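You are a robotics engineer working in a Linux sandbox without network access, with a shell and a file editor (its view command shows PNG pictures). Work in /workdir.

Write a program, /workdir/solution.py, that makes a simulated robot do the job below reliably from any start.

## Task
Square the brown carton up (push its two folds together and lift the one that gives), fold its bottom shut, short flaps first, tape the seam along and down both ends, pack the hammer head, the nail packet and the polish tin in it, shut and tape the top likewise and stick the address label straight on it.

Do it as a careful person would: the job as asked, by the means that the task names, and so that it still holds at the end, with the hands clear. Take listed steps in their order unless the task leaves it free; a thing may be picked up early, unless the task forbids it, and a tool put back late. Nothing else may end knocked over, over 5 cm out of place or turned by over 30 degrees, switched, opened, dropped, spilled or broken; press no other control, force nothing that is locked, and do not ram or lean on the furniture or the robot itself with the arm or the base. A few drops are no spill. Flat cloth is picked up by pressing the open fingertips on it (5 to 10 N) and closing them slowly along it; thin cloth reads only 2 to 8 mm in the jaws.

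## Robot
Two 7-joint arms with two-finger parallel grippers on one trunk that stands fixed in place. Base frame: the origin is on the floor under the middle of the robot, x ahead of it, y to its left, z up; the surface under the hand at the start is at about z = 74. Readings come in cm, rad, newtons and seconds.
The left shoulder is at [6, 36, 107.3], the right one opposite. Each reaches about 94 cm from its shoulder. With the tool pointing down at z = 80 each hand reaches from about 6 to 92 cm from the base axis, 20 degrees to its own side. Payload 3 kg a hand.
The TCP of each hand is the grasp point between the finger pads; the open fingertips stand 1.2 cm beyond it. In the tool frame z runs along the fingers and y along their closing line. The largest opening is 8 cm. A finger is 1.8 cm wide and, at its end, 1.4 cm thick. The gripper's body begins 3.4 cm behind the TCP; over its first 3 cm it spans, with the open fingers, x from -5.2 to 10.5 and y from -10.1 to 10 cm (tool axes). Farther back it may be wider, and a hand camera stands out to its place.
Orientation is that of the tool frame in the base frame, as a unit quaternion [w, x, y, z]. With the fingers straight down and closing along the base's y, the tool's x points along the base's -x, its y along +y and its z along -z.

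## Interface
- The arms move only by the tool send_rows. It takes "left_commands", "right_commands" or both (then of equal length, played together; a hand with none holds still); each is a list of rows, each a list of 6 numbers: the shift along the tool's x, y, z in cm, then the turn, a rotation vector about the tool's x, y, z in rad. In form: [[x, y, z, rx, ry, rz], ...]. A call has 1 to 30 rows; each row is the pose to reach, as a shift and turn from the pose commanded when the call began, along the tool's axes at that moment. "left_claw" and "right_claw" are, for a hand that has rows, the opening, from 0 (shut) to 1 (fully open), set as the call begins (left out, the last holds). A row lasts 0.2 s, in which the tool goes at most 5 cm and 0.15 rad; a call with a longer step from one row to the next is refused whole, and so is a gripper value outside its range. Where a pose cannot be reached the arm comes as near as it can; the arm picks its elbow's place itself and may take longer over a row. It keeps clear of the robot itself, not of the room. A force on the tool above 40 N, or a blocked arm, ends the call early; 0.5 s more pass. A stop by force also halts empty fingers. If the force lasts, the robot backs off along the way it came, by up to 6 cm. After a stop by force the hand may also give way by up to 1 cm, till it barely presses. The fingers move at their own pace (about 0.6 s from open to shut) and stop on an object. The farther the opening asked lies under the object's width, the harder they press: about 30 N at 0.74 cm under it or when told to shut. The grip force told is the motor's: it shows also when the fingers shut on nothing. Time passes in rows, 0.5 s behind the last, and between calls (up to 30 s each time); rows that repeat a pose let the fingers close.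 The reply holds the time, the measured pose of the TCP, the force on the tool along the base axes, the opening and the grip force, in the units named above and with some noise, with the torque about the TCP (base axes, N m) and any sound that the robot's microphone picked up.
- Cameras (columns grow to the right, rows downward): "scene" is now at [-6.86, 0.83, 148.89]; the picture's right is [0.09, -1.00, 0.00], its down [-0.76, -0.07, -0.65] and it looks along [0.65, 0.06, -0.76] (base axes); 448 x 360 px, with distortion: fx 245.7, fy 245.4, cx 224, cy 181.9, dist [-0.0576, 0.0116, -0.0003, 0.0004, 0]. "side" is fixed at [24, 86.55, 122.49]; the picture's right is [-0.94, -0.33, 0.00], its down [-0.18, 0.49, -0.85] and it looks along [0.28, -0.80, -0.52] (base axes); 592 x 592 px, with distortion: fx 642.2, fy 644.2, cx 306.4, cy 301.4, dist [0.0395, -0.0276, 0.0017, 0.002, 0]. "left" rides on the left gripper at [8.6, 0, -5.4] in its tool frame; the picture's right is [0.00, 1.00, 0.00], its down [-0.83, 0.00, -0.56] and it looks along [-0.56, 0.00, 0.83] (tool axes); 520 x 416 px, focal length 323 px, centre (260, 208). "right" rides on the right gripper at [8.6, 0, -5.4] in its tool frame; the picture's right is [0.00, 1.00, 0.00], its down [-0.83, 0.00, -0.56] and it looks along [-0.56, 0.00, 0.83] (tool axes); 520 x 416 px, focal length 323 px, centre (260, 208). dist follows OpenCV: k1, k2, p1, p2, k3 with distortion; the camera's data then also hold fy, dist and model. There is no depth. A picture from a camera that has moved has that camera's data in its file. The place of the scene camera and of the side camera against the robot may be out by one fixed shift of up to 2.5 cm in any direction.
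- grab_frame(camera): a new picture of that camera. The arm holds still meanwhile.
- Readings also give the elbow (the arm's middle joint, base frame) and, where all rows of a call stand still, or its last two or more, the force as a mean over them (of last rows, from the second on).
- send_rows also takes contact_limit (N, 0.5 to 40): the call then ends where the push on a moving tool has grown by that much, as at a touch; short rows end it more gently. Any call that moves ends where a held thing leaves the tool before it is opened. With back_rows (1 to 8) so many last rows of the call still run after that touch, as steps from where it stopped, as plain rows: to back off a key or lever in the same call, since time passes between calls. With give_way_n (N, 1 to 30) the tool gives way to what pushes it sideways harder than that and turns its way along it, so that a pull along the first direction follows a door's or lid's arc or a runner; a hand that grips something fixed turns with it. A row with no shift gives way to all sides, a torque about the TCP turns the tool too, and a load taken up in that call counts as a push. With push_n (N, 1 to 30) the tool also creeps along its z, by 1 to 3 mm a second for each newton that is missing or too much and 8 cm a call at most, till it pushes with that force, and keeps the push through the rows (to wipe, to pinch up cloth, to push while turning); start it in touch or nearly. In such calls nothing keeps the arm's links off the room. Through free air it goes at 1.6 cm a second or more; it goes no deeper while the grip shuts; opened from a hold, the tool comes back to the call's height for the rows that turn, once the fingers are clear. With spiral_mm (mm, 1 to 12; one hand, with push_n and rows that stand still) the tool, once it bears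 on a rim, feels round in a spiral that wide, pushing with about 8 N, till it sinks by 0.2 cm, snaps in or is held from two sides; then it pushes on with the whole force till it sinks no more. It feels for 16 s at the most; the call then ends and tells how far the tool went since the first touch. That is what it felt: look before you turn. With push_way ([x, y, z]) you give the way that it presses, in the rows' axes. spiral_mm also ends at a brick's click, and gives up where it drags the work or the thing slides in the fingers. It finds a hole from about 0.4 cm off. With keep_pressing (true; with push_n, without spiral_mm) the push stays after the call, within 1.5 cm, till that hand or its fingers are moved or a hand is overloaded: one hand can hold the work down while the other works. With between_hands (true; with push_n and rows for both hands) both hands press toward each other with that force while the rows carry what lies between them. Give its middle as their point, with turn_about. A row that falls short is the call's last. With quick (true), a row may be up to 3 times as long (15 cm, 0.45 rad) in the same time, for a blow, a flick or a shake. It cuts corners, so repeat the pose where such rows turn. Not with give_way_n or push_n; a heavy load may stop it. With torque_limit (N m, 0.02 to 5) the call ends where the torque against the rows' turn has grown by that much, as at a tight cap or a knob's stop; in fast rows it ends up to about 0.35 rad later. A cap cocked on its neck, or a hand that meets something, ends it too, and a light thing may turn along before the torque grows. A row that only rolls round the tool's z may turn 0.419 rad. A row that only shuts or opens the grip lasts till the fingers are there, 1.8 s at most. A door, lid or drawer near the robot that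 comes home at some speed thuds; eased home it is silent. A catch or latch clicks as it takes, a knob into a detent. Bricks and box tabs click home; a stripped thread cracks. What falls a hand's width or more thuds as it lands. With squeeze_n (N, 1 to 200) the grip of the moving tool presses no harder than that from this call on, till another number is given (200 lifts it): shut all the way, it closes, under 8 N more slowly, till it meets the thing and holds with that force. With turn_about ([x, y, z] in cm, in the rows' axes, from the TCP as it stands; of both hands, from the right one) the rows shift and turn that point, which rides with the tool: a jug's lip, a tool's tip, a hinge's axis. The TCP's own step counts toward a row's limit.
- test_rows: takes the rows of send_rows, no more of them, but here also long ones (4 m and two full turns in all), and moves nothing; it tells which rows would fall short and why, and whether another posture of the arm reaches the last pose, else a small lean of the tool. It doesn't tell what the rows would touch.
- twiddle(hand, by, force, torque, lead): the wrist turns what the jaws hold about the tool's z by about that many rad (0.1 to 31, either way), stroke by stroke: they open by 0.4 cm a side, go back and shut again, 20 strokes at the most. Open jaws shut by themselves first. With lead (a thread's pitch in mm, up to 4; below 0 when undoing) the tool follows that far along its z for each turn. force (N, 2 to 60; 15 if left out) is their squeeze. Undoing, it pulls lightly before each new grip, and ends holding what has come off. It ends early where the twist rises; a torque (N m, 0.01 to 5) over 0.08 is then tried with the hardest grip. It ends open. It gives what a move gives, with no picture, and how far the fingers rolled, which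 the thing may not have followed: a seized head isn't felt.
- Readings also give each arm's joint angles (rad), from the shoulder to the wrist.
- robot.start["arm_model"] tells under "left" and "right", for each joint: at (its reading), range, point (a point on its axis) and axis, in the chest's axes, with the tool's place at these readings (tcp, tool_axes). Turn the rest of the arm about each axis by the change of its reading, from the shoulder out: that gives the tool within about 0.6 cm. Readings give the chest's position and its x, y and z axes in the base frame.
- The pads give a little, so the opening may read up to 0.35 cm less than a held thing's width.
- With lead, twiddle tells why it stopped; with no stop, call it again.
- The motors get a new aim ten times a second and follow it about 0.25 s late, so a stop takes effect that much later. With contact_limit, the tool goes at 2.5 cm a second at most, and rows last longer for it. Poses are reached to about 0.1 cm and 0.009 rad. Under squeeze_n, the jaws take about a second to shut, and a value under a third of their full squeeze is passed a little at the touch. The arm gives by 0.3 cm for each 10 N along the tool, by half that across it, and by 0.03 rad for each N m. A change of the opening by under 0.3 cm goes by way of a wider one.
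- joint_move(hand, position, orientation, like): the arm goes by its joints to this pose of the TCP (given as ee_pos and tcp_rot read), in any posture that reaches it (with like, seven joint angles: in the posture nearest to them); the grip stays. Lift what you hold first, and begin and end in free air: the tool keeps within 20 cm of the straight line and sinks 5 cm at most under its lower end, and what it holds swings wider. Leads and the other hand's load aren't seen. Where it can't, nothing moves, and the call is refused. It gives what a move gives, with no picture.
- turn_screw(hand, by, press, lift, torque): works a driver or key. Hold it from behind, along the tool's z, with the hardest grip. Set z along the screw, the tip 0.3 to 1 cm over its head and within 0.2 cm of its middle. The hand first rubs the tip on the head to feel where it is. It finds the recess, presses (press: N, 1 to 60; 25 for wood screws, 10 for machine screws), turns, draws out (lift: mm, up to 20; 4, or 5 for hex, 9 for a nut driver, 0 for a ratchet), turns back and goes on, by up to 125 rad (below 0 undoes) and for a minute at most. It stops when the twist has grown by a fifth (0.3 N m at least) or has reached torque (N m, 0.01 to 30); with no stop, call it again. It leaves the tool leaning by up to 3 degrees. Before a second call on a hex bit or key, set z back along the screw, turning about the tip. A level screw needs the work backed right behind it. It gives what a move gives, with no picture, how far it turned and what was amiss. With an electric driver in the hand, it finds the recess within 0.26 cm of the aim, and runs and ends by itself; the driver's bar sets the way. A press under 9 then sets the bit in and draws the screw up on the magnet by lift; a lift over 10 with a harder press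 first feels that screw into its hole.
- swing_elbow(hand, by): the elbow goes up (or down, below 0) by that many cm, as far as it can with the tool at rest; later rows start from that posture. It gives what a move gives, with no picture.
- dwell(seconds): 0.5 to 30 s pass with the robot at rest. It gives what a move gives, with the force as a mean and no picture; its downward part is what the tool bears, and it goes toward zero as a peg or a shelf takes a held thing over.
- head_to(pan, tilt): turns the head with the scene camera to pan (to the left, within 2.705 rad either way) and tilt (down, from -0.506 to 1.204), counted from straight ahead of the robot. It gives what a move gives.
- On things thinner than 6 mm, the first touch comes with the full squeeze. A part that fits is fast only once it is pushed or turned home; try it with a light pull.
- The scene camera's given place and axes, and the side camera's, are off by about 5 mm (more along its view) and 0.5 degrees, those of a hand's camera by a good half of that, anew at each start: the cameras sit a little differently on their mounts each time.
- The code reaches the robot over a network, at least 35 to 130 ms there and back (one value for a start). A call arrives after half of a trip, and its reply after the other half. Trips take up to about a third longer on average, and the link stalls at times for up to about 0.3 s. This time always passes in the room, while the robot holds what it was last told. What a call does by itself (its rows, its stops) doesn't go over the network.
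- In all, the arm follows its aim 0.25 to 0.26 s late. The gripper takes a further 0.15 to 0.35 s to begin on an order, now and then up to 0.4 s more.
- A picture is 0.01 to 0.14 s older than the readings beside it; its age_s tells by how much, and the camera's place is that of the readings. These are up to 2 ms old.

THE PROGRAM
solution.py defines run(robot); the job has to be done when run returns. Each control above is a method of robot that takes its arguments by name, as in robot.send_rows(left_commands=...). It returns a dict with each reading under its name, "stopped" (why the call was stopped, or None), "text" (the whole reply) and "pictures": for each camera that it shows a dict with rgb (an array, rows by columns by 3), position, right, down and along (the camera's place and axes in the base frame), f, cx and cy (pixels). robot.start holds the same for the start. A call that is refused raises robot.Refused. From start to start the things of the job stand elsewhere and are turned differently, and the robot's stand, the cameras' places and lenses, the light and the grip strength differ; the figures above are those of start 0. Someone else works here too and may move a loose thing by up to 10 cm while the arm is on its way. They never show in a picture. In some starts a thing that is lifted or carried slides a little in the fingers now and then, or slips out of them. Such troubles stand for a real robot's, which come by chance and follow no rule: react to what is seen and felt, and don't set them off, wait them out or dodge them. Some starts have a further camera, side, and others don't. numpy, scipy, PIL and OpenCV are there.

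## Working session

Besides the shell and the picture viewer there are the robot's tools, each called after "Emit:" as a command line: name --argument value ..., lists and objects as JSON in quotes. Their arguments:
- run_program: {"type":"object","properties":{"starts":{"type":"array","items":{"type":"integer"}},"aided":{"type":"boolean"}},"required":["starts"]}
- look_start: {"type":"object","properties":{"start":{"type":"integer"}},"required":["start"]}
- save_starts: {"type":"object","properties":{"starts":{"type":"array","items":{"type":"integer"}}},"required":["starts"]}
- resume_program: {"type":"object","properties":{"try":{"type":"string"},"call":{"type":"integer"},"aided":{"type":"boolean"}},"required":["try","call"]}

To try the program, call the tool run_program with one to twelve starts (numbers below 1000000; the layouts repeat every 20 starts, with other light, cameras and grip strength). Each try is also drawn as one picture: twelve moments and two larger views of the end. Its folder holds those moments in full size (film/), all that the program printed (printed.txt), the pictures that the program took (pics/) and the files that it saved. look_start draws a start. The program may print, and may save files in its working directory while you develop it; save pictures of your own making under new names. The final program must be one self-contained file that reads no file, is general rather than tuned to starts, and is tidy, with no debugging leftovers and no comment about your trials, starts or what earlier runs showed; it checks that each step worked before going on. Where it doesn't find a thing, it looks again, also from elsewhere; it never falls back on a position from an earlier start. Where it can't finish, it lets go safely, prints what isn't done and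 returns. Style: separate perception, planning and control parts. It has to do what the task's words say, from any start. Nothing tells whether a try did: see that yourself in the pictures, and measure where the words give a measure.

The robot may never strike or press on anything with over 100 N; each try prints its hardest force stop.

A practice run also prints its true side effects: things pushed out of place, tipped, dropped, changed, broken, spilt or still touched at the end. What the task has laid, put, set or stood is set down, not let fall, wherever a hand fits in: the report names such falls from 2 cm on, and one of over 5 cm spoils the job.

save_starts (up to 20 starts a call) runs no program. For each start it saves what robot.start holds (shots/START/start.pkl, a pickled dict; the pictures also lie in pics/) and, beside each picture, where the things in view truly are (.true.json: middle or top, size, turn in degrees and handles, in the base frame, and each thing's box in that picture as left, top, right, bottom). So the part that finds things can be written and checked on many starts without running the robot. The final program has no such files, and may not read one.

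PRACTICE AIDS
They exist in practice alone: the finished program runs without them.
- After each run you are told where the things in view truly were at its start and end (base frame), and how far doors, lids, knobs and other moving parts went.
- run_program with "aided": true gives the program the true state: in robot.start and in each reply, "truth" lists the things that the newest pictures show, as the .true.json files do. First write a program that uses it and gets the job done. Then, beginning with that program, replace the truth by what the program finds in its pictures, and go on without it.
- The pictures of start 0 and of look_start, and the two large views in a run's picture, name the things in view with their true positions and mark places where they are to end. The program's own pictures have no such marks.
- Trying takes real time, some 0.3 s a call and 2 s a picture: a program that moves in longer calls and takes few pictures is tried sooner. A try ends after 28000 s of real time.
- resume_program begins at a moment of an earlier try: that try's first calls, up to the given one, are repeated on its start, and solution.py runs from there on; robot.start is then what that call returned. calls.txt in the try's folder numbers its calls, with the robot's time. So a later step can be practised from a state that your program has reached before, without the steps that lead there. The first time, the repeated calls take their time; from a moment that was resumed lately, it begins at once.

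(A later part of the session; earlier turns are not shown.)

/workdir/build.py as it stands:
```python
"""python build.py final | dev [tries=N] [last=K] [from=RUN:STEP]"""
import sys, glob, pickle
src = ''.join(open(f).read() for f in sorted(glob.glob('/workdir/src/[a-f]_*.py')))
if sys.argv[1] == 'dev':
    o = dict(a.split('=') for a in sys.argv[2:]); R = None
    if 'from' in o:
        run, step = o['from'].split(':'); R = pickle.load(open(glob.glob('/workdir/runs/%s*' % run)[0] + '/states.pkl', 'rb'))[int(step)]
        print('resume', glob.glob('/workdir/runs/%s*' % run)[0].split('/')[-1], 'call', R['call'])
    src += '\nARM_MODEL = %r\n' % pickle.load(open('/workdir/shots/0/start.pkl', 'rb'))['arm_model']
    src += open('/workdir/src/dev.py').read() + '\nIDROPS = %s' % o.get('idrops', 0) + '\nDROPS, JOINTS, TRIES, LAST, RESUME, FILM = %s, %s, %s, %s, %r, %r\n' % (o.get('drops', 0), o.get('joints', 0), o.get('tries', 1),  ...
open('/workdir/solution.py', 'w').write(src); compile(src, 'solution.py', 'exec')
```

View /workdir/runs/079_start221/film.png

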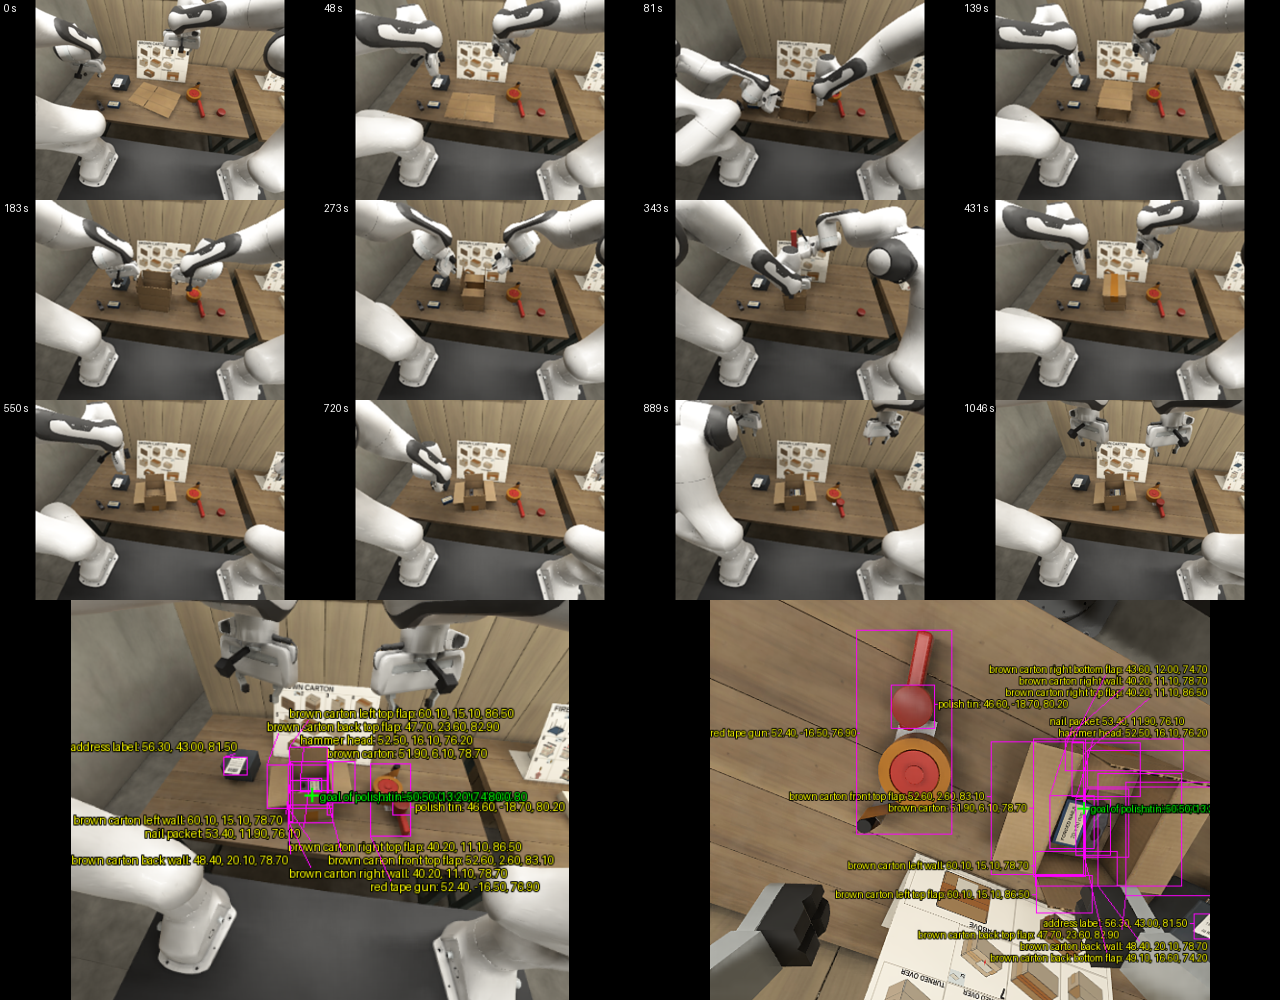

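```bash
cd /workdir && wc -l src/*.py && sed -n 85,125p src/dev.py
```

```text
   158 src/a_geometry.py
   198 src/b_models.py
   396 src/c_perception.py
   572 src/d_planning.py
   122 src/dev.py
   171 src/e_control.py
   774 src/f_job.py
  2391 total
        r = None
        try: r = super().look_for_gun(); return r
        finally:
            T = s.tap.truth.get('red tape gun', {}); s.tap.log('   GUN', r and ((GUN, *FALLEN).index(r), fs(s.places[r])), 'true', T.get('centre'), T.get('yaw'), T.get('tilt'))
    drops = 0
    def tape_far_end(s):
        if s.drops < DROPS:
            s.drops += 1; H = s.hands; rng = np.random.default_rng(int(1e4 * abs(H.pose('left')[0][0])))
            G = [H.aim['right']] + [s.carton.frame.pose(Seat().pose(*k)) for k in taping_keys(s.carton.stance)[:3]]; u = np.interp(rng.uniform(), (0, 0.65, 1), (0.3, 1, 2.9)); k = int(u); s.tap.log('   DROP at', round(u, 2)); H.go('right', *G[1:k + 1], between(G[k], G[k + 1], u - k), hold=0); s.held = None; H.grip('right', 8); H.grip('right', 0); s.troubles -= 1
            raise Trouble('DROPPED')
        return super().tape_far_end()
    lost = ()
    def bring(s, item):
        if s.lost.count(item) >= IDROPS: return super().bring(item)
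        H, frame = s.hands, s.carton.frame; hand = s.pick_up(item, 13); s.make_way(hand, (frame.origin,)); s.lost += (item,); x, y, yaw = PACKING[item]
        aside = frame.to_local(H.aim[hand][0])[1]; height = CARRY_HEIGHT if abs(aside) > 15 else CARRY_HEIGHT + 7
        way = travel_way(hand, H.aim[hand], frame.pose((vec(x, np.sign(aside) * 16, height), upright(yaw))), TABLE_HEIGHT + height)
        path = H._paths({hand: way + [frame.pose((vec(x, y, height), upright(yaw)))]}, 4.5, 0.14, 2)[hand]
        rng = np.random.default_rng(int(1e4 * abs(H.pose('left')[0][0]))); k = min(int(rng.integers(1, 12)), len(path) - 4, 28)
        try: H.go(hand, *path[:k], hold=0); H.go(hand, *path[k:k + 4], hold=0, opening=8)
        finally: s.held = None; s.tap.log('   DROP', item.name, k, 'of', len(path), frame.to_local(path[min(k + 2, len(path) - 1)][0]))
        s.troubles -= 1; raise Trouble('DROPPED')
    def look_at_carton(s, *a):
        try: return super().look_at_carton(*a)
        finally: s.tap.log('   carton', s.carton and fs(s.carton.frame), s.carton and np.round(s.carton.bends), 'true', s.tap.true_carton(), s.tap.angles())
_taped = taped_share
def taped_share(*a):
    r = _taped(*a); print('%.2f' % r, end=' '); return r
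def run(robot):
    tap = Tap(robot, RESUME['call'] if RESUME else 0); job = tap.job = DevJob(tap); job.tap = tap; states = {}; job.hands = DevHands(tap); job.hands.job = job
    if RESUME: unpack_state(job, RESUME['state'])
    steps = job.steps(); steps.insert(1, ('-', lambda: None))
    for k, (name, step) in enumerate(steps):
        if k < (RESUME['step'] if RESUME else 0) or k > LAST: continue
        tap.stage = 's%d' % k; tap.log('==', k, name, 'site', fs(job.site)); states[k] = dict(step=k, call=tap.calls, state=pack_state(job)); pickle.dump(states, open('states.pkl', 'wb'))
        try: job.persist(name, step)
        except (StopIteration, Trouble): return
    states[k + 1] = dict(step=k + 1, call=tap.calls, state=pack_state(job)); pickle.dump(states, open('states.pkl', 'wb')); print('done', tap.calls)
```

```bash
cd /workdir && python build.py final && cp solution.py bak/solution_080.py
```

```text
(no output)
```

Emit:
run_program --starts '[230,231,232,233,234,235,236,237,238,239]'

```text
start 230: the program ran to its end; ended at 1067 s after 351 calls; force stops 0; side effects: none; picture: runs/080_start230/film.png
truly, at the start (base frame, cm): brown carton middle [61.7, 11.2, 74.2], turned -67.0 degrees; hammer head middle [55.9, 28.2, 75.5], turned -169.0 degrees; brown carton inside top [58.0, 9.7, 81.3], turned -67.0 degrees; nail packet middle [64.5, 40.1, 75.4], turned 154.0 degrees; polish tin middle [60.2, -40.2, 75.6], turned -24.0 degrees; address label middle [80.0, 39.0, 81.5], turned -86.0 degrees; brown carton left wall middle [60.5, 14.0, 74.8], turned to 2.0 degrees (shut 90.0, open 0.0); brown carton left bottom flap middle [53.4, 11.0, 74.8], turned to 0.0 degrees (shut 90.0, open 0.0); brown carton left top flap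 middle [67.7, 17.0, 74.8], turned to 0.0 degrees (shut 90.0, open 0.0); brown carton front bottom flap middle [54.2, 8.1, 74.2], turned to 0.0 degrees (shut 90.0, open 0.0); brown carton front top flap middle [69.2, 14.3, 74.2], turned to 0.0 degrees (shut 90.0, open 0.0); brown carton back bottom flap middle [59.6, -4.8, 75.1], turned to 0.0 degrees (shut 90.0, open 0.0); brown carton right bottom flap middle [61.1, -7.5, 74.4], turned to -0.0 degrees (shut 90.0, open 0.0); label feeder middle [83.8, 39.3, 77.7], turned -86.0 degrees; brown carton back wall middle [67.1, -1.7, 75.1], turned to 178.0 degrees (shut 90.0, open 0.0); brown carton right wall middle [68.3, -4.5, 74.4], turned to 2.0 degrees (shut 90.0, open 0.0)
truly, at the end (base frame, cm): brown carton middle [60.6, 3.2, 78.7], turned -176.0 degrees; hammer head middle [62.6, 13.2, 76.2], turned -176.0 degrees; brown carton inside top [60.1, 10.4, 74.8], turned -176.0 degrees; nail packet middle [63.4, 8.8, 76.1], turned -176.0 degrees; polish tin middle [56.2, 9.3, 76.3], turned 156.0 degrees; address label middle [59.7, 13.9, 83.5], turned -87.0 degrees; brown carton back top flap middle [59.5, 13.9, 83.3], turned to 90.3 degrees (shut 90.0, open 0.0); brown carton front top flap middle [60.4, 6.8, 83.3], turned to 90.2 degrees (shut 90.0, open 0.0); brown carton left top flap middle [66.5, 10.7, 82.9], turned to 89.9 degrees (shut 90.0, open 0.0); brown carton right top flap middle [53.3, 10.0, 82.9], turned to 89.9 degrees (shut 90.0, open 0.0); brown carton back wall middle [59.2, 17.5, 78.7], turned to 91.8 degrees (shut 90.0, open 0.0); brown carton left wall middle [70.1, 11.1, 78.7], turned to 88.2 degrees (shut 90.0, open 0.0); brown carton right wall middle [49.8, 9.6, 78.7], turned to 88.2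 degrees (shut 90.0, open 0.0); red tape gun middle [72.5, -21.5, 76.9], turned 11.0 degrees; brown carton back bottom flap middle [59.5, 13.9, 74.2], turned to 90.0 degrees (shut 90.0, open 0.0); brown carton front bottom flap middle [60.4, 6.8, 74.2], turned to 90.0 degrees (shut 90.0, open 0.0)
truly, parts that move: brown carton left wall turns from 90 (shut) to 0 (open) degrees: 2 at the start, 2 to 135 on the way, 88.2 at the end; brown carton left bottom flap turns from 90 (shut) to 0 (open) degrees: 0 at the start, 0 to 158.1 on the way, 89.6 at the end; brown carton left top flap turns from 90 (shut) to 0 (open) degrees: 0 at the start, 0 to 136.1 on the way, 89.9 at the end; brown carton front bottom flap turns from 90 (shut) to 0 (open) degrees: 0 at the start, 0 to 90.6 on the way, 90 at the end; brown carton front top flap turns from 90 (shut) to 0 (open) degrees: 0 at the start, -155.3 to 90.7 on the way, 90.2 at the end; brown carton back bottom flap turns from 90 (shut) to 0 (open) degrees: 0 at the start, 0 to 90.5 on the way, 90 at the end; brown carton right bottom flap turns from 90 (shut) to 0 (open) degrees: -0 at the start, -0 to 153.1 on the way, 89.7 at the end; brown carton back wall turns from 90 (shut) to 0 (open) degrees: 178 at the start, 45 to 178 on the way, 91.8 at the end

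start 231: the program ran to its end; ended at 1060 s after 356 calls; force stops 0; side effects: none; picture: runs/080_start231/film.png
truly, at the start (base frame, cm): brown carton middle [55.3, 5.6, 74.2], turned -153.0 degrees; hammer head middle [37.9, 30.5, 75.5], turned -101.0 degrees; brown carton inside top [53.5, 9.1, 81.3], turned -153.0 degrees; nail packet middle [44.6, 41.5, 75.4], turned 58.0 degrees; polish tin middle [48.7, -43.9, 75.6], turned -70.0 degrees; address label middle [56.3, 33.0, 81.5], turned -90.0 degrees; brown carton back wall middle [42.9, -0.8, 75.1], turned to 178.0 degrees (shut 90.0, open 0.0); brown carton back top flap middle [46.6, -8.0, 75.1], turned to 0.0 degrees (shut 90.0, open 0.0); brown carton back bottom flap middle [39.2, 6.5, 75.1], turned to 0.0 degrees (shut 90.0, open 0.0); brown carton right bottom flap middle [36.7, 4.7, 74.4], turned to -0.0 degrees (shut 90.0, open 0.0); label feeder middle [60.1, 33.0, 77.7], turned -90.0 degrees; brown carton front top flap middle [59.0, -1.7, 74.2], turned to 0.0 degrees (shut 90.0, open 0.0); brown carton left wall middle [58.0, 7.0, 74.8], turned to 2.0 degrees (shut 90.0, open 0.0); brown carton front bottom flap middle [51.6, 12.8, 74.2], turned to 0.0 degrees (shut 90.0, open 0.0); brown carton left top flap middle [61.5, 0.1, 74.8], turned to 0.0 degrees (shut 90.0, open 0.0); brown carton left bottom flap middle [54.5, 13.8, 74.8], turned to 0.0 degrees (shut 90.0, open 0.0)
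truly, at the end (base frame, cm): brown carton middle [52.0, -2.1, 78.7], turned -174.0 degrees; hammer head middle [53.7, 7.7, 76.2], turned -175.0 degrees; brown carton inside top [51.3, 5.0, 74.8], turned -174.0 degrees; nail packet middle [54.6, 3.5, 76.1], turned 6.0 degrees; polish tin middle [47.2, 4.1, 76.3], turned 171.0 degrees; address label middle [50.7, 8.8, 83.5], turned -84.0 degrees; brown carton back top flap middle [50.3, 8.5, 83.3], turned to 90.3 degrees (shut 90.0, open 0.0); brown carton front top flap middle [51.7, 1.4, 83.3], turned to 90.2 degrees (shut 90.0, open 0.0); brown carton right top flap middle [44.4, 4.5, 82.9], turned to 89.9 degrees (shut 90.0, open 0.0); brown carton left top flap middle [57.6, 5.5, 82.9], turned to 89.9 degrees (shut 90.0, open 0.0); brown carton back wall middle [50.0, 12.1, 78.7], turned to 92.7 degrees (shut 90.0, open 0.0); brown carton right wall middle [40.9, 4.0, 78.7], turned to 87.3 degrees (shut 90.0, open 0.0); brown carton left wall middle [61.1, 6.0, 78.7], turned to 87.3 degrees (shut 90.0, open 0.0); red tape gun middle [51.9, -26.7, 76.9], turned 10.0 degrees; leaflet middle [80.9, 2.0, 87.3], turned -90.0 degrees; brown carton back bottom flap middle [50.3, 8.5, 74.2], turned to 90.0 degrees (shut 90.0, open 0.0)
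truly, parts that move: brown carton back wall turns from 90 (shut) to 0 (open) degrees: 178 at the start, 45 to 178 on the way, 92.7 at the end; brown carton back top flap turns from 90 (shut) to 0 (open) degrees: 0 at the start, -156.3 to 90.3 on the way, 90.3 at the end; brown carton back bottom flap turns from 90 (shut) to 0 (open) degrees: 0 at the start, -0.1 to 90.5 on the way, 90 at the end; brown carton right bottom flap turns from 90 (shut) to 0 (open) degrees: -0 at the start, -0 to 159.2 on the way, 89.7 at the end; brown carton front top flap turns from 90 (shut) to 0 (open) degrees: 0 at the start, -157.8 to 90.6 on the way, 90.2 at the end; brown carton left wall turns from 90 (shut) to 0 (open) degrees: 2 at the start, 2 to 135 on the way, 87.3 at the end; brown carton front bottom flap turns from 90 (shut) to 0 (open) degrees: 0 at the start, 0 to 90.5 on the way, 90 at the end; brown carton left top flap turns from 90 (shut) to 0 (open) degrees: 0 at the start, 0 to 136.1 on the way, 89.9 at the end

start 232: the program ran to its end; ended at 1135 s after 369 calls; force stops 0; side effects: none; picture: runs/080_start232/film.png
truly, at the start (base frame, cm): brown carton middle [38.1, 10.9, 74.2], turned -68.0 degrees; hammer head middle [29.8, 37.6, 75.5], turned -22.0 degrees; brown carton inside top [34.5, 9.4, 81.3], turned -68.0 degrees; nail packet middle [40.5, 38.9, 75.4], turned -82.0 degrees; polish tin middle [42.2, -39.0, 75.6], turned -160.0 degrees; address label middle [47.5, 32.0, 81.5], turned -87.0 degrees; brown carton back wall middle [43.4, -2.1, 75.1], turned to 178.0 degrees (shut 90.0, open 0.0); brown carton right wall middle [44.5, -4.9, 74.4], turned to 2.0 degrees (shut 90.0, open 0.0); red tape gun middle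 [47.4, -21.6, 76.9], turned 10.0 degrees; brown carton back top flap middle [50.9, 1.0, 75.1], turned to 0.0 degrees (shut 90.0, open 0.0); label feeder middle [51.3, 32.2, 77.7], turned -87.0 degrees; brown carton right bottom flap middle [37.3, -7.8, 74.4], turned to -0.0 degrees (shut 90.0, open 0.0); brown carton back bottom flap middle [35.8, -5.1, 75.1], turned to 0.0 degrees (shut 90.0, open 0.0); leaflet middle [75.1, -0.9, 87.3], turned -89.0 degrees; brown carton front top flap middle [45.7, 13.9, 74.2], turned to 0.0 degrees (shut 90.0, open 0.0); brown carton left wall middle [37.0, 13.7, 74.8], turned to 2.0 degrees (shut 90.0, open 0.0)
truly, at the end (base frame, cm): brown carton middle [46.3, 2.5, 78.7], turned -169.0 degrees; hammer head middle [47.2, 12.4, 76.2], turned -169.0 degrees; brown carton inside top [44.9, 9.6, 74.8], turned -169.0 degrees; nail packet middle [47.6, 8.3, 76.1], turned 12.0 degrees; polish tin middle [40.7, 8.4, 76.3], turned -24.0 degrees; address label middle [43.5, 13.1, 83.5], turned -78.0 degrees; brown carton back top flap middle [43.6, 13.0, 83.3], turned to 90.3 degrees (shut 90.0, open 0.0); brown carton front top flap middle [45.6, 6.0, 83.3], turned to 90.2 degrees (shut 90.0, open 0.0); brown carton right top flap middle [38.0, 8.3, 82.9], turned to 89.9 degrees (shut 90.0, open 0.0); brown carton back wall middle [42.9, 16.5, 78.7], turned to 92.6 degrees (shut 90.0, open 0.0); brown carton left top flap middle [51.1, 10.7, 82.9], turned to 89.9 degrees (shut 90.0, open 0.0); leaflet middle [75.1, -0.9, 87.3], turned -89.0 degrees; label feeder middle [51.3, 32.2, 77.7], turned -87.0 degrees; brown carton right wall middle [34.6, 7.5, 78.7], turned to 87.4 degrees (shut 90.0, open 0.0); brown carton left wall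 middle [54.5, 11.5, 78.7], turned to 87.4 degrees (shut 90.0, open 0.0); red tape gun middle [47.3, -21.4, 76.9], turned 10.0 degrees
truly, parts that move: brown carton back wall turns from 90 (shut) to 0 (open) degrees: 178 at the start, 45 to 178 on the way, 92.6 at the end; brown carton right wall turns from 90 (shut) to 0 (open) degrees: 2 at the start, 2 to 135 on the way, 87.4 at the end; brown carton back top flap turns from 90 (shut) to 0 (open) degrees: 0 at the start, -159.5 to 90.3 on the way, 90.3 at the end; brown carton right bottom flap turns from 90 (shut) to 0 (open) degrees: -0 at the start, -0 to 154.9 on the way, 89.7 at the end; brown carton back bottom flap turns from 90 (shut) to 0 (open) degrees: 0 at the start, -0.2 to 90.5 on the way, 90 at the end; brown carton front top flap turns from 90 (shut) to 0 (open) degrees: 0 at the start, -152.8 to 90.6 on the way, 90.2 at the end; brown carton left wall turns from 90 (shut) to 0 (open) degrees: 2 at the start, 2 to 135 on the way, 87.4 at the end; brown carton left top flap turns from 90 (shut) to 0 (open) degrees: 0 at the start, 0 to 136.1 on the way, 89.9 at the end

start 233: the program ran to its end; ended at 1143 s after 373 calls; force stops 0; side effects: none; picture: runs/080_start233/film.png
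truly, at the start (base frame, cm): brown carton middle [43.8, 7.4, 74.2], turned -115.0 degrees; hammer head middle [30.0, 27.4, 75.5], turned 92.0 degrees; brown carton inside top [40.2, 9.0, 81.3], turned -115.0 degrees; nail packet middle [33.5, 43.0, 75.4], turned -155.0 degrees; polish tin middle [26.4, -21.0, 75.6], turned -164.0 degrees; address label middle [46.4, 30.7, 81.5], turned -84.0 degrees; leaflet middle [77.1, -5.7, 87.3], turned -93.0 degrees; label feeder middle [50.2, 31.2, 77.7], turned -84.0 degrees; brown carton left top flap middle [52.0, 6.8, 74.8], turned to 0.0 degrees (shut 90.0, open 0.0); brown carton front top flap middle [51.1, 3.9, 74.2], turned to 0.0 degrees (shut 90.0, open 0.0); brown carton back top flap middle [45.3, -8.7, 75.1], turned to 0.0 degrees (shut 90.0, open 0.0); red tape gun middle [47.4, -26.6, 76.9], turned 10.0 degrees; brown carton left wall middle [45.0, 10.1, 74.8], turned to 2.0 degrees (shut 90.0, open 0.0); brown carton back wall middle [37.9, -5.3, 75.1], turned to 178.0 degrees (shut 90.0, open 0.0); brown carton left bottom flap middle [38.0, 13.4, 74.8], turned to 0.0 degrees (shut 90.0, open 0.0)
truly, at the end (base frame, cm): brown carton middle [46.6, 2.2, 78.7], turned -165.0 degrees; hammer head middle [46.5, 12.2, 76.2], turned -165.0 degrees; brown carton inside top [44.7, 9.2, 74.8], turned -165.0 degrees; nail packet middle [47.4, 8.1, 76.1], turned -164.0 degrees; polish tin middle [40.5, 7.6, 76.3], turned -150.0 degrees; address label middle [43.5, 13.0, 83.5], turned -75.0 degrees; brown carton back top flap middle [43.1, 12.5, 83.3], turned to 90.3 degrees (shut 90.0, open 0.0); brown carton front top flap middle [45.6, 5.7, 83.3], turned to 90.2 degrees (shut 90.0, open 0.0); brown carton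 left top flap middle [50.8, 10.7, 82.9], turned to 89.9 degrees (shut 90.0, open 0.0); brown carton back wall middle [42.1, 15.9, 78.7], turned to 92.7 degrees (shut 90.0, open 0.0); brown carton right top flap middle [37.9, 7.5, 82.9], turned to 89.9 degrees (shut 90.0, open 0.0); label feeder middle [50.2, 31.2, 77.7], turned -84.0 degrees; leaflet middle [77.1, -5.7, 87.3], turned -93.0 degrees; brown carton left wall middle [54.2, 11.8, 78.7], turned to 87.3 degrees (shut 90.0, open 0.0); brown carton right wall middle [34.5, 6.4, 78.7], turned to 87.3 degrees (shut 90.0, open 0.0); brown carton back bottom flap middle [43.1, 12.5, 74.2], turned to 90.0 degrees (shut 90.0, open 0.0)
truly, parts that move: brown carton left top flap turns from 90 (shut) to 0 (open) degrees: 0 at the start, 0 to 136.1 on the way, 89.9 at the end; brown carton front top flap turns from 90 (shut) to 0 (open) degrees: 0 at the start, -155.2 to 90.5 on the way, 90.2 at the end; brown carton back top flap turns from 90 (shut) to 0 (open) degrees: 0 at the start, -158.3 to 90.3 on the way, 90.3 at the end; brown carton left wall turns from 90 (shut) to 0 (open) degrees: 2 at the start, 2 to 135 on the way, 87.3 at the end; brown carton back wall turns from 90 (shut) to 0 (open) degrees: 178 at the start, 45 to 178 on the way, 92.7 at the end; brown carton left bottom flap turns from 90 (shut) to 0 (open) degrees: 0 at the start, 0 to 158.4 on the way, 89.6 at the end; brown carton right bottom flap turns from 90 (shut) to 0 (open) degrees: -0 at the start, -0 to 156.1 on the way, 89.7 at the end; brown carton back bottom flap turns from 90 (shut) to 0 (open) degrees: 0 at the start, -0.4 to 90.5 on the way, 90 at the end
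Trying to square the carton up: the fingers do not meet the nail packet.

start 234: the program ran to its end; ended at 1076 s after 355 calls; force stops 0; side effects: none; picture: runs/080_start234/film.png
truly, at the start (base frame, cm): brown carton middle [50.6, 18.0, 74.2], turned -71.0 degrees; hammer head middle [34.3, 25.9, 75.5], turned -97.0 degrees; brown carton inside top [46.8, 16.7, 81.3], turned -71.0 degrees; nail packet middle [40.7, 38.7, 75.4], turned -44.0 degrees; polish tin middle [39.0, -38.5, 75.6], turned 136.0 degrees; address label middle [53.4, 41.7, 81.5], turned -107.0 degrees; brown carton right wall middle [56.2, 2.0, 74.4], turned to 2.0 degrees (shut 90.0, open 0.0); brown carton back wall middle [55.2, 4.8, 75.1], turned to 178.0 degrees (shut 90.0, open 0.0); label feeder middle [57.0, 40.6, 77.7], turned -107.0 degrees; brown carton right top flap middle [63.5, 4.5, 74.4], turned to -0.0 degrees (shut 90.0, open 0.0); brown carton back top flap middle [62.9, 7.5, 75.1], turned to 0.0 degrees (shut 90.0, open 0.0); brown carton right bottom flap middle [48.9, -0.6, 74.4], turned to -0.0 degrees (shut 90.0, open 0.0); brown carton back bottom flap middle [47.5, 2.1, 75.1], turned to 0.0 degrees (shut 90.0, open 0.0); red tape gun middle [52.4, -21.6, 76.9], turned 10.0 degrees; brown carton left wall middle [49.6, 20.9, 74.8], turned to 2.0 degrees (shut 90.0, open 0.0); brown carton left top flap middle [56.9, 23.4, 74.8], turned to 0.0 degrees (shut 90.0, open 0.0)
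truly, at the end (base frame, cm): brown carton middle [51.8, 3.2, 78.7], turned -171.0 degrees; hammer head middle [53.0, 13.0, 76.2], turned -171.0 degrees; brown carton inside top [50.7, 10.2, 74.8], turned -171.0 degrees; nail packet middle [53.9, 9.1, 76.1], turned 9.0 degrees; polish tin middle [46.6, 9.0, 76.3], turned -41.0 degrees; address label middle [49.8, 14.1, 83.5], turned -83.0 degrees; brown carton back top flap middle [49.5, 13.7, 83.3], turned to 90.3 degrees (shut 90.0, open 0.0); brown carton front top flap middle [51.3, 6.7, 83.3], turned to 90.2 degrees (shut 90.0, open 0.0); brown carton right top flap middle [43.8, 9.3, 82.9], turned to 89.9 degrees (shut 90.0, open 0.0); brown carton left top flap middle [57.0, 11.1, 82.9], turned to 89.9 degrees (shut 90.0, open 0.0); brown carton back wall middle [49.0, 17.2, 78.7], turned to 92.4 degrees (shut 90.0, open 0.0); brown carton right wall middle [40.4, 8.6, 78.7], turned to 87.6 degrees (shut 90.0, open 0.0); brown carton left wall middle [60.5, 11.9, 78.7], turned to 87.6 degrees (shut 90.0, open 0.0); red tape gun middle [52.2, -21.4, 76.9], turned 11.0 degrees; brown carton back bottom flap middle [49.5, 13.7, 74.2], turned to 90.0 degrees (shut 90.0, open 0.0); label feeder middle [57.0, 40.6, 77.7], turned -107.0 degrees
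truly, parts that move: brown carton right wall turns from 90 (shut) to 0 (open) degrees: 2 at the start, 2 to 135 on the way, 87.6 at the end; brown carton back wall turns from 90 (shut) to 0 (open) degrees: 178 at the start, 45 to 178 on the way, 92.4 at the end; brown carton right top flap turns from 90 (shut) to 0 (open) degrees: -0 at the start, -0 to 133.6 on the way, 89.9 at the end; brown carton back top flap turns from 90 (shut) to 0 (open) degrees: 0 at the start, -157.4 to 90.3 on the way, 90.3 at the end; brown carton right bottom flap turns from 90 (shut) to 0 (open) degrees: -0 at the start, -0 to 154 on the way, 89.7 at the end; brown carton back bottom flap turns from 90 (shut) to 0 (open) degrees: 0 at the start, 0 to 90.5 on the way, 90 at the end; brown carton left wall turns from 90 (shut) to 0 (open) degrees: 2 at the start, 2 to 135 on the way, 87.6 at the end; brown carton left top flap turns from 90 (shut) to 0 (open) degrees: 0 at the start, 0 to 136 on the way, 89.9 at the end

start 235: the program ran to its end; ended at 969 s after 338 calls; force stops 0; side effects: none; picture: runs/080_start235/film.png
truly, at the start (base frame, cm): brown carton middle [52.2, 3.4, 74.2], turned -144.0 degrees; hammer head middle [34.8, 25.1, 75.5], turned -94.0 degrees; brown carton inside top [49.9, 6.6, 81.3], turned -144.0 degrees; nail packet middle [37.5, 38.0, 75.4], turned -172.0 degrees; polish tin middle [49.3, -43.0, 75.6], turned -146.0 degrees; address label middle [47.7, 37.0, 81.5], turned -107.0 degrees; label feeder middle [51.3, 35.8, 77.7], turned -107.0 degrees; leaflet middle [77.4, 2.3, 87.3], turned -91.0 degrees; brown carton left top flap middle [59.2, -1.1, 74.8], turned to 0.0 degrees (shut 90.0, open 0.0); brown carton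 front top flap middle [56.9, -3.2, 74.2], turned to 0.0 degrees (shut 90.0, open 0.0); red tape gun middle [47.4, -26.6, 76.9], turned 10.0 degrees; brown carton back top flap middle [45.6, -11.4, 75.1], turned to 0.0 degrees (shut 90.0, open 0.0); brown carton left bottom flap middle [50.1, 11.4, 74.8], turned to 0.0 degrees (shut 90.0, open 0.0); brown carton left wall middle [54.6, 5.1, 74.8], turned to 2.0 degrees (shut 90.0, open 0.0); brown carton front bottom flap middle [47.4, 10.0, 74.2], turned to 0.0 degrees (shut 90.0, open 0.0); brown carton back wall middle [40.8, -4.8, 75.1], turned to 178.0 degrees (shut 90.0, open 0.0)
truly, at the end (base frame, cm): brown carton middle [49.4, 1.5, 78.7], turned -171.0 degrees; hammer head middle [50.4, 11.3, 76.2], turned 9.0 degrees; brown carton inside top [48.3, 8.6, 74.8], turned -171.0 degrees; nail packet middle [28.9, 35.8, 75.4], turned -172.0 degrees; polish tin middle [49.3, -43.0, 75.6], turned -146.0 degrees; address label middle [47.7, 37.0, 81.5], turned -107.0 degrees; brown carton back top flap middle [46.1, 19.1, 82.9], turned to -96.1 degrees (shut 90.0, open 0.0); label feeder middle [51.3, 35.8, 77.7], turned -107.0 degrees; brown carton right top flap middle [38.0, 7.0, 86.5], turned to -0.0 degrees (shut 90.0, open 0.0); brown carton back wall middle [46.6, 15.6, 78.7], turned to 92.7 degrees (shut 90.0, open 0.0); brown carton right wall middle [38.0, 7.0, 78.7], turned to 87.3 degrees (shut 90.0, open 0.0); brown carton back bottom flap middle [47.2, 12.0, 74.2], turned to 90.1 degrees (shut 90.0, open 0.0); brown carton right bottom flap middle [41.5, 7.7, 74.8], turned to 93.2 degrees (shut 90.0, open 0.0); brown carton left top flap middle [58.1, 10.1, 86.5], turned to 0.0 degrees (shut 90.0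, open 0.0); brown carton left wall middle [58.1, 10.1, 78.7], turned to 87.3 degrees (shut 90.0, open 0.0); brown carton left bottom flap middle [54.6, 9.4, 74.5], turned to 89.7 degrees (shut 90.0, open 0.0)
truly, parts that move: brown carton left top flap turns from 90 (shut) to 0 (open) degrees: 0 at the start, 0 to 0 on the way, 0 at the end; brown carton front top flap turns from 90 (shut) to 0 (open) degrees: 0 at the start, -155.9 to 0.8 on the way, -94.2 at the end; brown carton back top flap turns from 90 (shut) to 0 (open) degrees: 0 at the start, -158.8 to 1.9 on the way, -96.1 at the end; brown carton left bottom flap turns from 90 (shut) to 0 (open) degrees: 0 at the start, 0 to 157.7 on the way, 89.7 at the end; brown carton left wall turns from 90 (shut) to 0 (open) degrees: 2 at the start, 2 to 135 on the way, 87.3 at the end; brown carton front bottom flap turns from 90 (shut) to 0 (open) degrees: 0 at the start, 0 to 90.5 on the way, 90.1 at the end; brown carton back wall turns from 90 (shut) to 0 (open) degrees: 178 at the start, 45 to 178 on the way, 92.7 at the end; brown carton back bottom flap turns from 90 (shut) to 0 (open) degrees: 0 at the start, -0.1 to 90.5 on the way, 90.1 at the end
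Trying to pack the nail packet: the nail packet does not stay in one place.
Trying to pack the nail packet: an arm fell short.
Trying to pack the nail packet: an arm fell short.
Trying to pack the nail packet: an arm fell short.
Trying to pack the nail packet: an arm fell short.
Trying to pack the nail packet: an arm fell short.
Not done: pack the nail packet; pack the polish tin; fold the short top flaps; shut and tape the top; stick the label on.

start 236: the program ran to its end; ended at 1124 s after 452 calls; force stops 0; side effects: order head on the floor; picture: runs/080_start236/film.png
truly, at the start (base frame, cm): hammer head middle [36.5, 31.6, 75.5], turned -180.0 degrees; brown carton inside top [51.8, 13.8, 81.3], turned 173.0 degrees; nail packet middle [46.3, 44.0, 75.4], turned -56.0 degrees; polish tin middle [31.4, -27.2, 75.6], turned 16.0 degrees; address label middle [60.0, 34.6, 81.5], turned -100.0 degrees; brown carton back top flap middle [36.5, 3.5, 75.1], turned to 0.0 degrees (shut 90.0, open 0.0); brown carton right top flap middle [33.6, 4.3, 74.4], turned to -0.0 degrees (shut 90.0, open 0.0); brown carton front top flap middle [50.4, 1.8, 74.2], turned to 0.0 degrees (shut 90.0, open 0.0); brown carton left top flap middle [53.4, 1.9, 74.8], turned to 0.0 degrees (shut 90.0, open 0.0); brown carton back wall middle [37.5, 11.6, 75.1], turned to 178.0 degrees (shut 90.0, open 0.0); label feeder middle [63.8, 33.9, 77.7], turned -100.0 degrees; brown carton right wall middle [34.5, 12.0, 74.4], turned to 2.0 degrees (shut 90.0, open 0.0); brown carton left wall middle [54.4, 9.5, 74.8], turned to 2.0 degrees (shut 90.0, open 0.0); brown carton back bottom flap middle [38.5, 19.7, 75.1], turned to 0.0 degrees (shut 90.0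, open 0.0); red tape gun middle [52.4, -26.6, 76.9], turned 10.0 degrees; brown carton right bottom flap middle [35.4, 19.6, 74.4], turned to -0.0 degrees (shut 90.0, open 0.0)
truly, at the end (base frame, cm): brown carton middle [49.0, 5.0, 78.7], turned -167.0 degrees; hammer head middle [39.7, 74.9, 1.5], turned -135.0 degrees; brown carton inside top [47.4, 12.0, 74.8], turned -167.0 degrees; nail packet middle [46.3, 44.0, 75.4], turned -56.0 degrees; polish tin middle [31.4, -27.2, 75.6], turned 16.0 degrees; address label middle [60.0, 34.6, 81.5], turned -100.0 degrees; brown carton left top flap middle [57.0, 14.3, 86.5], turned to 0.0 degrees (shut 90.0, open 0.0); brown carton back top flap middle [44.4, 22.3, 82.9], turned to -96.3 degrees (shut 90.0, open 0.0); brown carton right top flap middle [37.2, 9.5, 86.5], turned to -0.1 degrees (shut 90.0, open 0.0); brown carton front top flap middle [49.8, 1.5, 83.1], turned to -93.9 degrees (shut 90.0, open 0.0); brown carton back wall middle [45.2, 18.8, 78.7], turned to 92.1 degrees (shut 90.0, open 0.0); brown carton left wall middle [57.0, 14.3, 78.7], turned to 87.9 degrees (shut 90.0, open 0.0)
truly, parts that move: brown carton back top flap turns from 90 (shut) to 0 (open) degrees: 0 at the start, -158.9 to 1.8 on the way, -96.3 at the end; brown carton right top flap turns from 90 (shut) to 0 (open) degrees: -0 at the start, -0.1 to -0 on the way, -0.1 at the end; brown carton front top flap turns from 90 (shut) to 0 (open) degrees: 0 at the start, -155.1 to 1.2 on the way, -93.9 at the end; brown carton left top flap turns from 90 (shut) to 0 (open) degrees: 0 at the start, 0 to 0 on the way, 0 at the end; brown carton back wall turns from 90 (shut) to 0 (open) degrees: 178 at the start, 45 to 178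 on the way, 92.1 at the end; brown carton right wall turns from 90 (shut) to 0 (open) degrees: 2 at the start, 2 to 135 on the way, 87.9 at the end; brown carton left wall turns from 90 (shut) to 0 (open) degrees: 2 at the start, 2 to 135 on the way, 87.9 at the end; brown carton back bottom flap turns from 90 (shut) to 0 (open) degrees: 0 at the start, 0 to 90.6 on the way, 90.3 at the end
Trying to shut and tape the bottom: a move was stopped (stopped in row 21 (right hand): the held thing left the tool; the commanded pose is now the measured one).
Trying to pack the hammer head: a move was stopped (stopped in row 9 (left hand): the held thing left the tool; the commanded pose is now the measured one).
Trying to pack the hammer head: the hammer head is not to be seen.
Trying to pack the hammer head: the hammer head is not to be seen.
Trying to pack the hammer head: the hammer head is not to be seen.
Trying to pack the hammer head: the hammer head is not to be seen.
Trying to pack the hammer head: the hammer head is not to be seen.
Not done: pack the hammer head; pack the nail packet; pack the polish tin; fold the short top flaps; shut and tape the top; stick the label on.

start 237: the program ran to its end; ended at 1094 s after 356 calls; force stops 0; side effects: none; picture: runs/080_start237/film.png
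truly, at the start (base frame, cm): brown carton middle [35.5, 8.4, 74.2], turned -78.0 degrees; hammer head middle [38.9, 34.8, 75.5], turned 63.0 degrees; brown carton inside top [31.6, 7.6, 81.3], turned -78.0 degrees; nail packet middle [47.8, 30.4, 75.4], turned 73.0 degrees; polish tin middle [44.8, -38.1, 75.6], turned -171.0 degrees; address label middle [60.2, 37.3, 81.5], turned -96.0 degrees; brown carton left top flap middle [42.4, 13.0, 74.8], turned to 0.0 degrees (shut 90.0, open 0.0); leaflet middle [79.7, 7.0, 87.3], turned -85.0 degrees; label feeder middle [64.0, 36.9, 77.7], turned -96.0 degrees; brown carton left wall middle [34.8, 11.4, 74.8], turned to 2.0 degrees (shut 90.0, open 0.0); brown carton front top flap middle [43.4, 10.1, 74.2], turned to 0.0 degrees (shut 90.0, open 0.0); brown carton left bottom flap middle [27.3, 9.8, 74.8], turned to 0.0 degrees (shut 90.0, open 0.0); brown carton back top flap middle [46.3, -3.6, 75.1], turned to 0.0 degrees (shut 90.0, open 0.0); brown carton right top flap middle [46.6, -6.6, 74.4], turned to -0.0 degrees (shut 90.0, open 0.0); red tape gun middle [47.4, -21.6, 76.9], turned 10.0 degrees; brown carton front bottom flap middle [27.5, 6.7, 74.2], turned to 0.0 degrees (shut 90.0, open 0.0)
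truly, at the end (base frame, cm): brown carton middle [51.2, 3.8, 78.7], turned -167.0 degrees; hammer head middle [51.8, 13.8, 76.2], turned -173.0 degrees; brown carton inside top [49.7, 10.8, 74.8], turned -167.0 degrees; nail packet middle [52.4, 9.6, 76.1], turned -166.0 degrees; polish tin middle [45.5, 9.4, 76.3], turned -103.0 degrees; address label middle [48.3, 14.3, 83.5], turned -77.0 degrees; brown carton back top flap middle [48.2, 14.2, 83.3], turned to 90.3 degrees (shut 90.0, open 0.0); brown carton front top flap middle [50.5, 7.3, 83.3], turned to 90.2 degrees (shut 90.0, open 0.0); brown carton left top flap middle [55.8, 12.0, 82.9], turned to 89.9 degrees (shut 90.0, open 0.0); brown carton right top flap middle [42.9, 9.4, 82.9], turned to 89.9 degrees (shut 90.0, open 0.0); brown carton back wall middle [47.5, 17.7, 78.7], turned to 92.7 degrees (shut 90.0, open 0.0); brown carton left wall middle [59.3, 13.0, 78.7], turned to 87.3 degrees (shut 90.0, open 0.0); brown carton right wall middle [39.4, 8.5, 78.7], turned to 87.3 degrees (shut 90.0, open 0.0); leaflet middle [79.7, 7.0, 87.3], turned -85.0 degrees; red tape gun middle [47.2, -21.8, 76.9], turned 10.0 degrees; brown carton back bottom flap middle [48.2, 14.2, 74.2], turned to 90.0 degrees (shut 90.0, open 0.0)
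truly, parts that move: brown carton left top flap turns from 90 (shut) to 0 (open) degrees: 0 at the start, 0 to 136.1 on the way, 89.9 at the end; brown carton left wall turns from 90 (shut) to 0 (open) degrees: 2 at the start, 2 to 135 on the way, 87.3 at the end; brown carton front top flap turns from 90 (shut) to 0 (open) degrees: 0 at the start, -156.6 to 90.6 on the way, 90.2 at the end; brown carton left bottom flap turns from 90 (shut) to 0 (open) degrees: 0 at the start, 0 to 156.9 on the way, 89.6 at the end; brown carton back top flap turns from 90 (shut) to 0 (open) degrees: 0 at the start, -157.9 to 90.3 on the way, 90.3 at the end; brown carton right top flap turns from 90 (shut) to 0 (open) degrees: -0 at the start, -0 to 133.7 on the way, 89.9 at the end; brown carton front bottom flap turns from 90 (shut) to 0 (open) degrees: 0 at the start, 0 to 90.5 on the way, 90 at the end; brown carton right wall turns from 90 (shut) to 0 (open) degrees: 2 at the start, 2 to 135 on the way, 87.3 at the end

start 238: the program ran to its end; ended at 1061 s after 355 calls; force stops 0; side effects: none; picture: runs/080_start238/film.png
truly, at the start (base frame, cm): brown carton middle [45.9, 17.3, 74.2], turned -56.0 degrees; hammer head middle [53.1, 47.6, 75.5], turned -130.0 degrees; brown carton inside top [42.6, 15.1, 81.3], turned -56.0 degrees; nail packet middle [48.8, 36.8, 75.4], turned -11.0 degrees; polish tin middle [49.3, -33.3, 75.6], turned -55.0 degrees; address label middle [67.6, 43.2, 81.5], turned -60.0 degrees; brown carton back bottom flap middle [47.0, 1.1, 75.1], turned to 0.0 degrees (shut 90.0, open 0.0); brown carton back wall middle [53.8, 5.7, 75.1], turned to 178.0 degrees (shut 90.0, open 0.0); red tape gun middle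 [57.4, -16.6, 76.9], turned 10.0 degrees; brown carton back top flap middle [60.5, 10.3, 75.1], turned to 0.0 degrees (shut 90.0, open 0.0); brown carton front bottom flap middle [39.2, 12.7, 74.2], turned to 0.0 degrees (shut 90.0, open 0.0); brown carton left bottom flap middle [37.8, 15.4, 74.8], turned to 0.0 degrees (shut 90.0, open 0.0); brown carton left wall middle [44.2, 19.8, 74.8], turned to 2.0 degrees (shut 90.0, open 0.0); brown carton front top flap middle [52.7, 21.8, 74.2], turned to 0.0 degrees (shut 90.0, open 0.0); brown carton left top flap middle [50.6, 24.1, 74.8], turned to 0.0 degrees (shut 90.0, open 0.0); label feeder middle [70.9, 45.1, 77.7], turned -60.0 degrees
truly, at the end (base frame, cm): brown carton middle [56.4, 8.2, 78.7], turned -166.0 degrees; hammer head middle [56.1, 18.0, 76.1], turned 15.0 degrees; brown carton inside top [54.7, 15.2, 74.8], turned -166.0 degrees; nail packet middle [58.0, 14.3, 76.1], turned 14.0 degrees; polish tin middle [50.2, 13.3, 76.3], turned -13.0 degrees; address label middle [53.6, 18.8, 83.5], turned -76.0 degrees; brown carton back top flap middle [53.3, 18.6, 83.3], turned to 90.3 degrees (shut 90.0, open 0.0); brown carton front top flap middle [55.6, 11.7, 83.3], turned to 90.2 degrees (shut 90.0, open 0.0); brown carton right top flap middle [48.0, 13.7, 82.9], turned to 89.9 degrees (shut 90.0, open 0.0); brown carton left top flap middle [60.9, 16.5, 82.9], turned to 89.9 degrees (shut 90.0, open 0.0); brown carton back wall middle [52.5, 22.0, 78.7], turned to 92.6 degrees (shut 90.0, open 0.0); brown carton right wall middle [44.5, 12.7, 78.7], turned to 87.4 degrees (shut 90.0, open 0.0); red tape gun middle [57.4, -16.5, 76.9], turned 11.0 degrees; brown carton left wall middle [64.3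, 17.5, 78.7], turned to 87.4 degrees (shut 90.0, open 0.0); brown carton back bottom flap middle [53.3, 18.5, 74.2], turned to 90.0 degrees (shut 90.0, open 0.0); brown carton front bottom flap middle [55.6, 11.7, 74.2], turned to 90.0 degrees (shut 90.0, open 0.0)
truly, parts that move: brown carton back bottom flap turns from 90 (shut) to 0 (open) degrees: 0 at the start, -0.1 to 90.5 on the way, 90 at the end; brown carton back wall turns from 90 (shut) to 0 (open) degrees: 178 at the start, 45 to 178 on the way, 92.6 at the end; brown carton back top flap turns from 90 (shut) to 0 (open) degrees: 0 at the start, -156.9 to 90.3 on the way, 90.3 at the end; brown carton front bottom flap turns from 90 (shut) to 0 (open) degrees: 0 at the start, 0 to 90.5 on the way, 90 at the end; brown carton left bottom flap turns from 90 (shut) to 0 (open) degrees: 0 at the start, 0 to 158.9 on the way, 89.7 at the end; brown carton left wall turns from 90 (shut) to 0 (open) degrees: 2 at the start, 2 to 135 on the way, 87.4 at the end; brown carton front top flap turns from 90 (shut) to 0 (open) degrees: 0 at the start, -154.6 to 90.6 on the way, 90.2 at the end; brown carton left top flap turns from 90 (shut) to 0 (open) degrees: 0 at the start, 0 to 136.5 on the way, 89.9 at the end

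start 239: the program ran to its end; ended at 1144 s after 381 calls; force stops 0; side effects: none; picture: runs/080_start239/film.png
truly, at the start (base frame, cm): brown carton middle [41.0, 9.0, 74.2], turned -90.0 degrees; hammer head middle [37.8, 39.3, 75.5], turned -84.0 degrees; brown carton inside top [37.0, 9.0, 81.3], turned -90.0 degrees; nail packet middle [28.9, 25.2, 75.4], turned -84.0 degrees; polish tin middle [34.0, -46.2, 75.6], turned 94.0 degrees; address label middle [51.3, 33.0, 81.5], turned -90.0 degrees; label feeder middle [55.1, 33.0, 77.7], turned -90.0 degrees; brown carton back top flap middle [49.1, -5.0, 75.1], turned to 0.0 degrees (shut 90.0, open 0.0); brown carton right top flap middle [48.7, -8.0, 74.4], turned to -0.0 degrees (shut 90.0, open 0.0); brown carton back wall middle [41.0, -5.0, 75.1], turned to 178.0 degrees (shut 90.0, open 0.0); brown carton right wall middle [41.0, -8.0, 74.4], turned to 2.0 degrees (shut 90.0, open 0.0); brown carton back bottom flap middle [32.9, -5.0, 75.1], turned to 0.0 degrees (shut 90.0, open 0.0); brown carton right bottom flap middle [33.3, -8.0, 74.4], turned to -0.0 degrees (shut 90.0, open 0.0); red tape gun middle [47.4, -26.6, 76.9], turned 10.0 degrees; brown carton front top flap middle [49.1, 9.0, 74.2], turned to 0.0 degrees (shut 90.0, open 0.0); brown carton left top flap middle [48.7, 12.0, 74.8], turned to 0.0 degrees (shut 90.0, open 0.0)
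truly, at the end (base frame, cm): brown carton middle [48.7, 2.1, 78.7], turned -171.0 degrees; hammer head middle [50.0, 12.0, 76.2], turned -172.0 degrees; brown carton inside top [47.5, 9.2, 74.8], turned -171.0 degrees; nail packet middle [50.8, 7.9, 76.1], turned -170.0 degrees; polish tin middle [43.3, 8.1, 76.3], turned 163.0 degrees; address label middle [46.4, 12.8, 83.5], turned -83.0 degrees; brown carton back top flap middle [46.3, 12.6, 83.3], turned to 90.3 degrees (shut 90.0, open 0.0); brown carton front top flap middle [48.1, 5.6, 83.3], turned to 90.2 degrees (shut 90.0, open 0.0); brown carton right top flap middle [40.7, 8.2, 82.9], turned to 89.9 degrees (shut 90.0, open 0.0); brown carton left top flap middle [53.8, 10.0, 82.9], turned to 89.9 degrees (shut 90.0, open 0.0); brown carton back wall middle [45.8, 16.2, 78.7], turned to 92.7 degrees (shut 90.0, open 0.0); leaflet middle [75.9, 2.0, 87.3], turned -90.0 degrees; brown carton right wall middle [37.2, 7.5, 78.7], turned to 87.3 degrees (shut 90.0, open 0.0); brown carton left wall middle [57.3, 10.7, 78.7], turned to 87.3 degrees (shut 90.0, open 0.0); label feeder middle [55.1, 33.0, 77.7], turned -90.0 degrees; brown carton back bottom flap middle [46.3, 12.6, 74.2], turned to 90.0 degrees (shut 90.0, open 0.0)
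truly, parts that move: brown carton back top flap turns from 90 (shut) to 0 (open) degrees: 0 at the start, -159.1 to 90.3 on the way, 90.3 at the end; brown carton right top flap turns from 90 (shut) to 0 (open) degrees: -0 at the start, -0 to 133.6 on the way, 89.9 at the end; brown carton back wall turns from 90 (shut) to 0 (open) degrees: 178 at the start, 45 to 178 on the way, 92.7 at the end; brown carton right wall turns from 90 (shut) to 0 (open) degrees: 2 at the start, 2 to 135 on the way, 87.3 at the end; brown carton back bottom flap turns from 90 (shut) to 0 (open) degrees: 0 at the start, -0.1 to 90.5 on the way, 90 at the end; brown carton right bottom flap turns from 90 (shut) to 0 (open) degrees: -0 at the start, -0 to 160.1 on the way, 89.7 at the end; brown carton front top flap turns from 90 (shut) to 0 (open) degrees: 0 at the start, -153.9 to 90.6 on the way, 90.2 at the end; brown carton left top flap turns from 90 (shut) to 0 (open) degrees: 0 at the start, 0 to 136 on the way, 89.9 at the end
```

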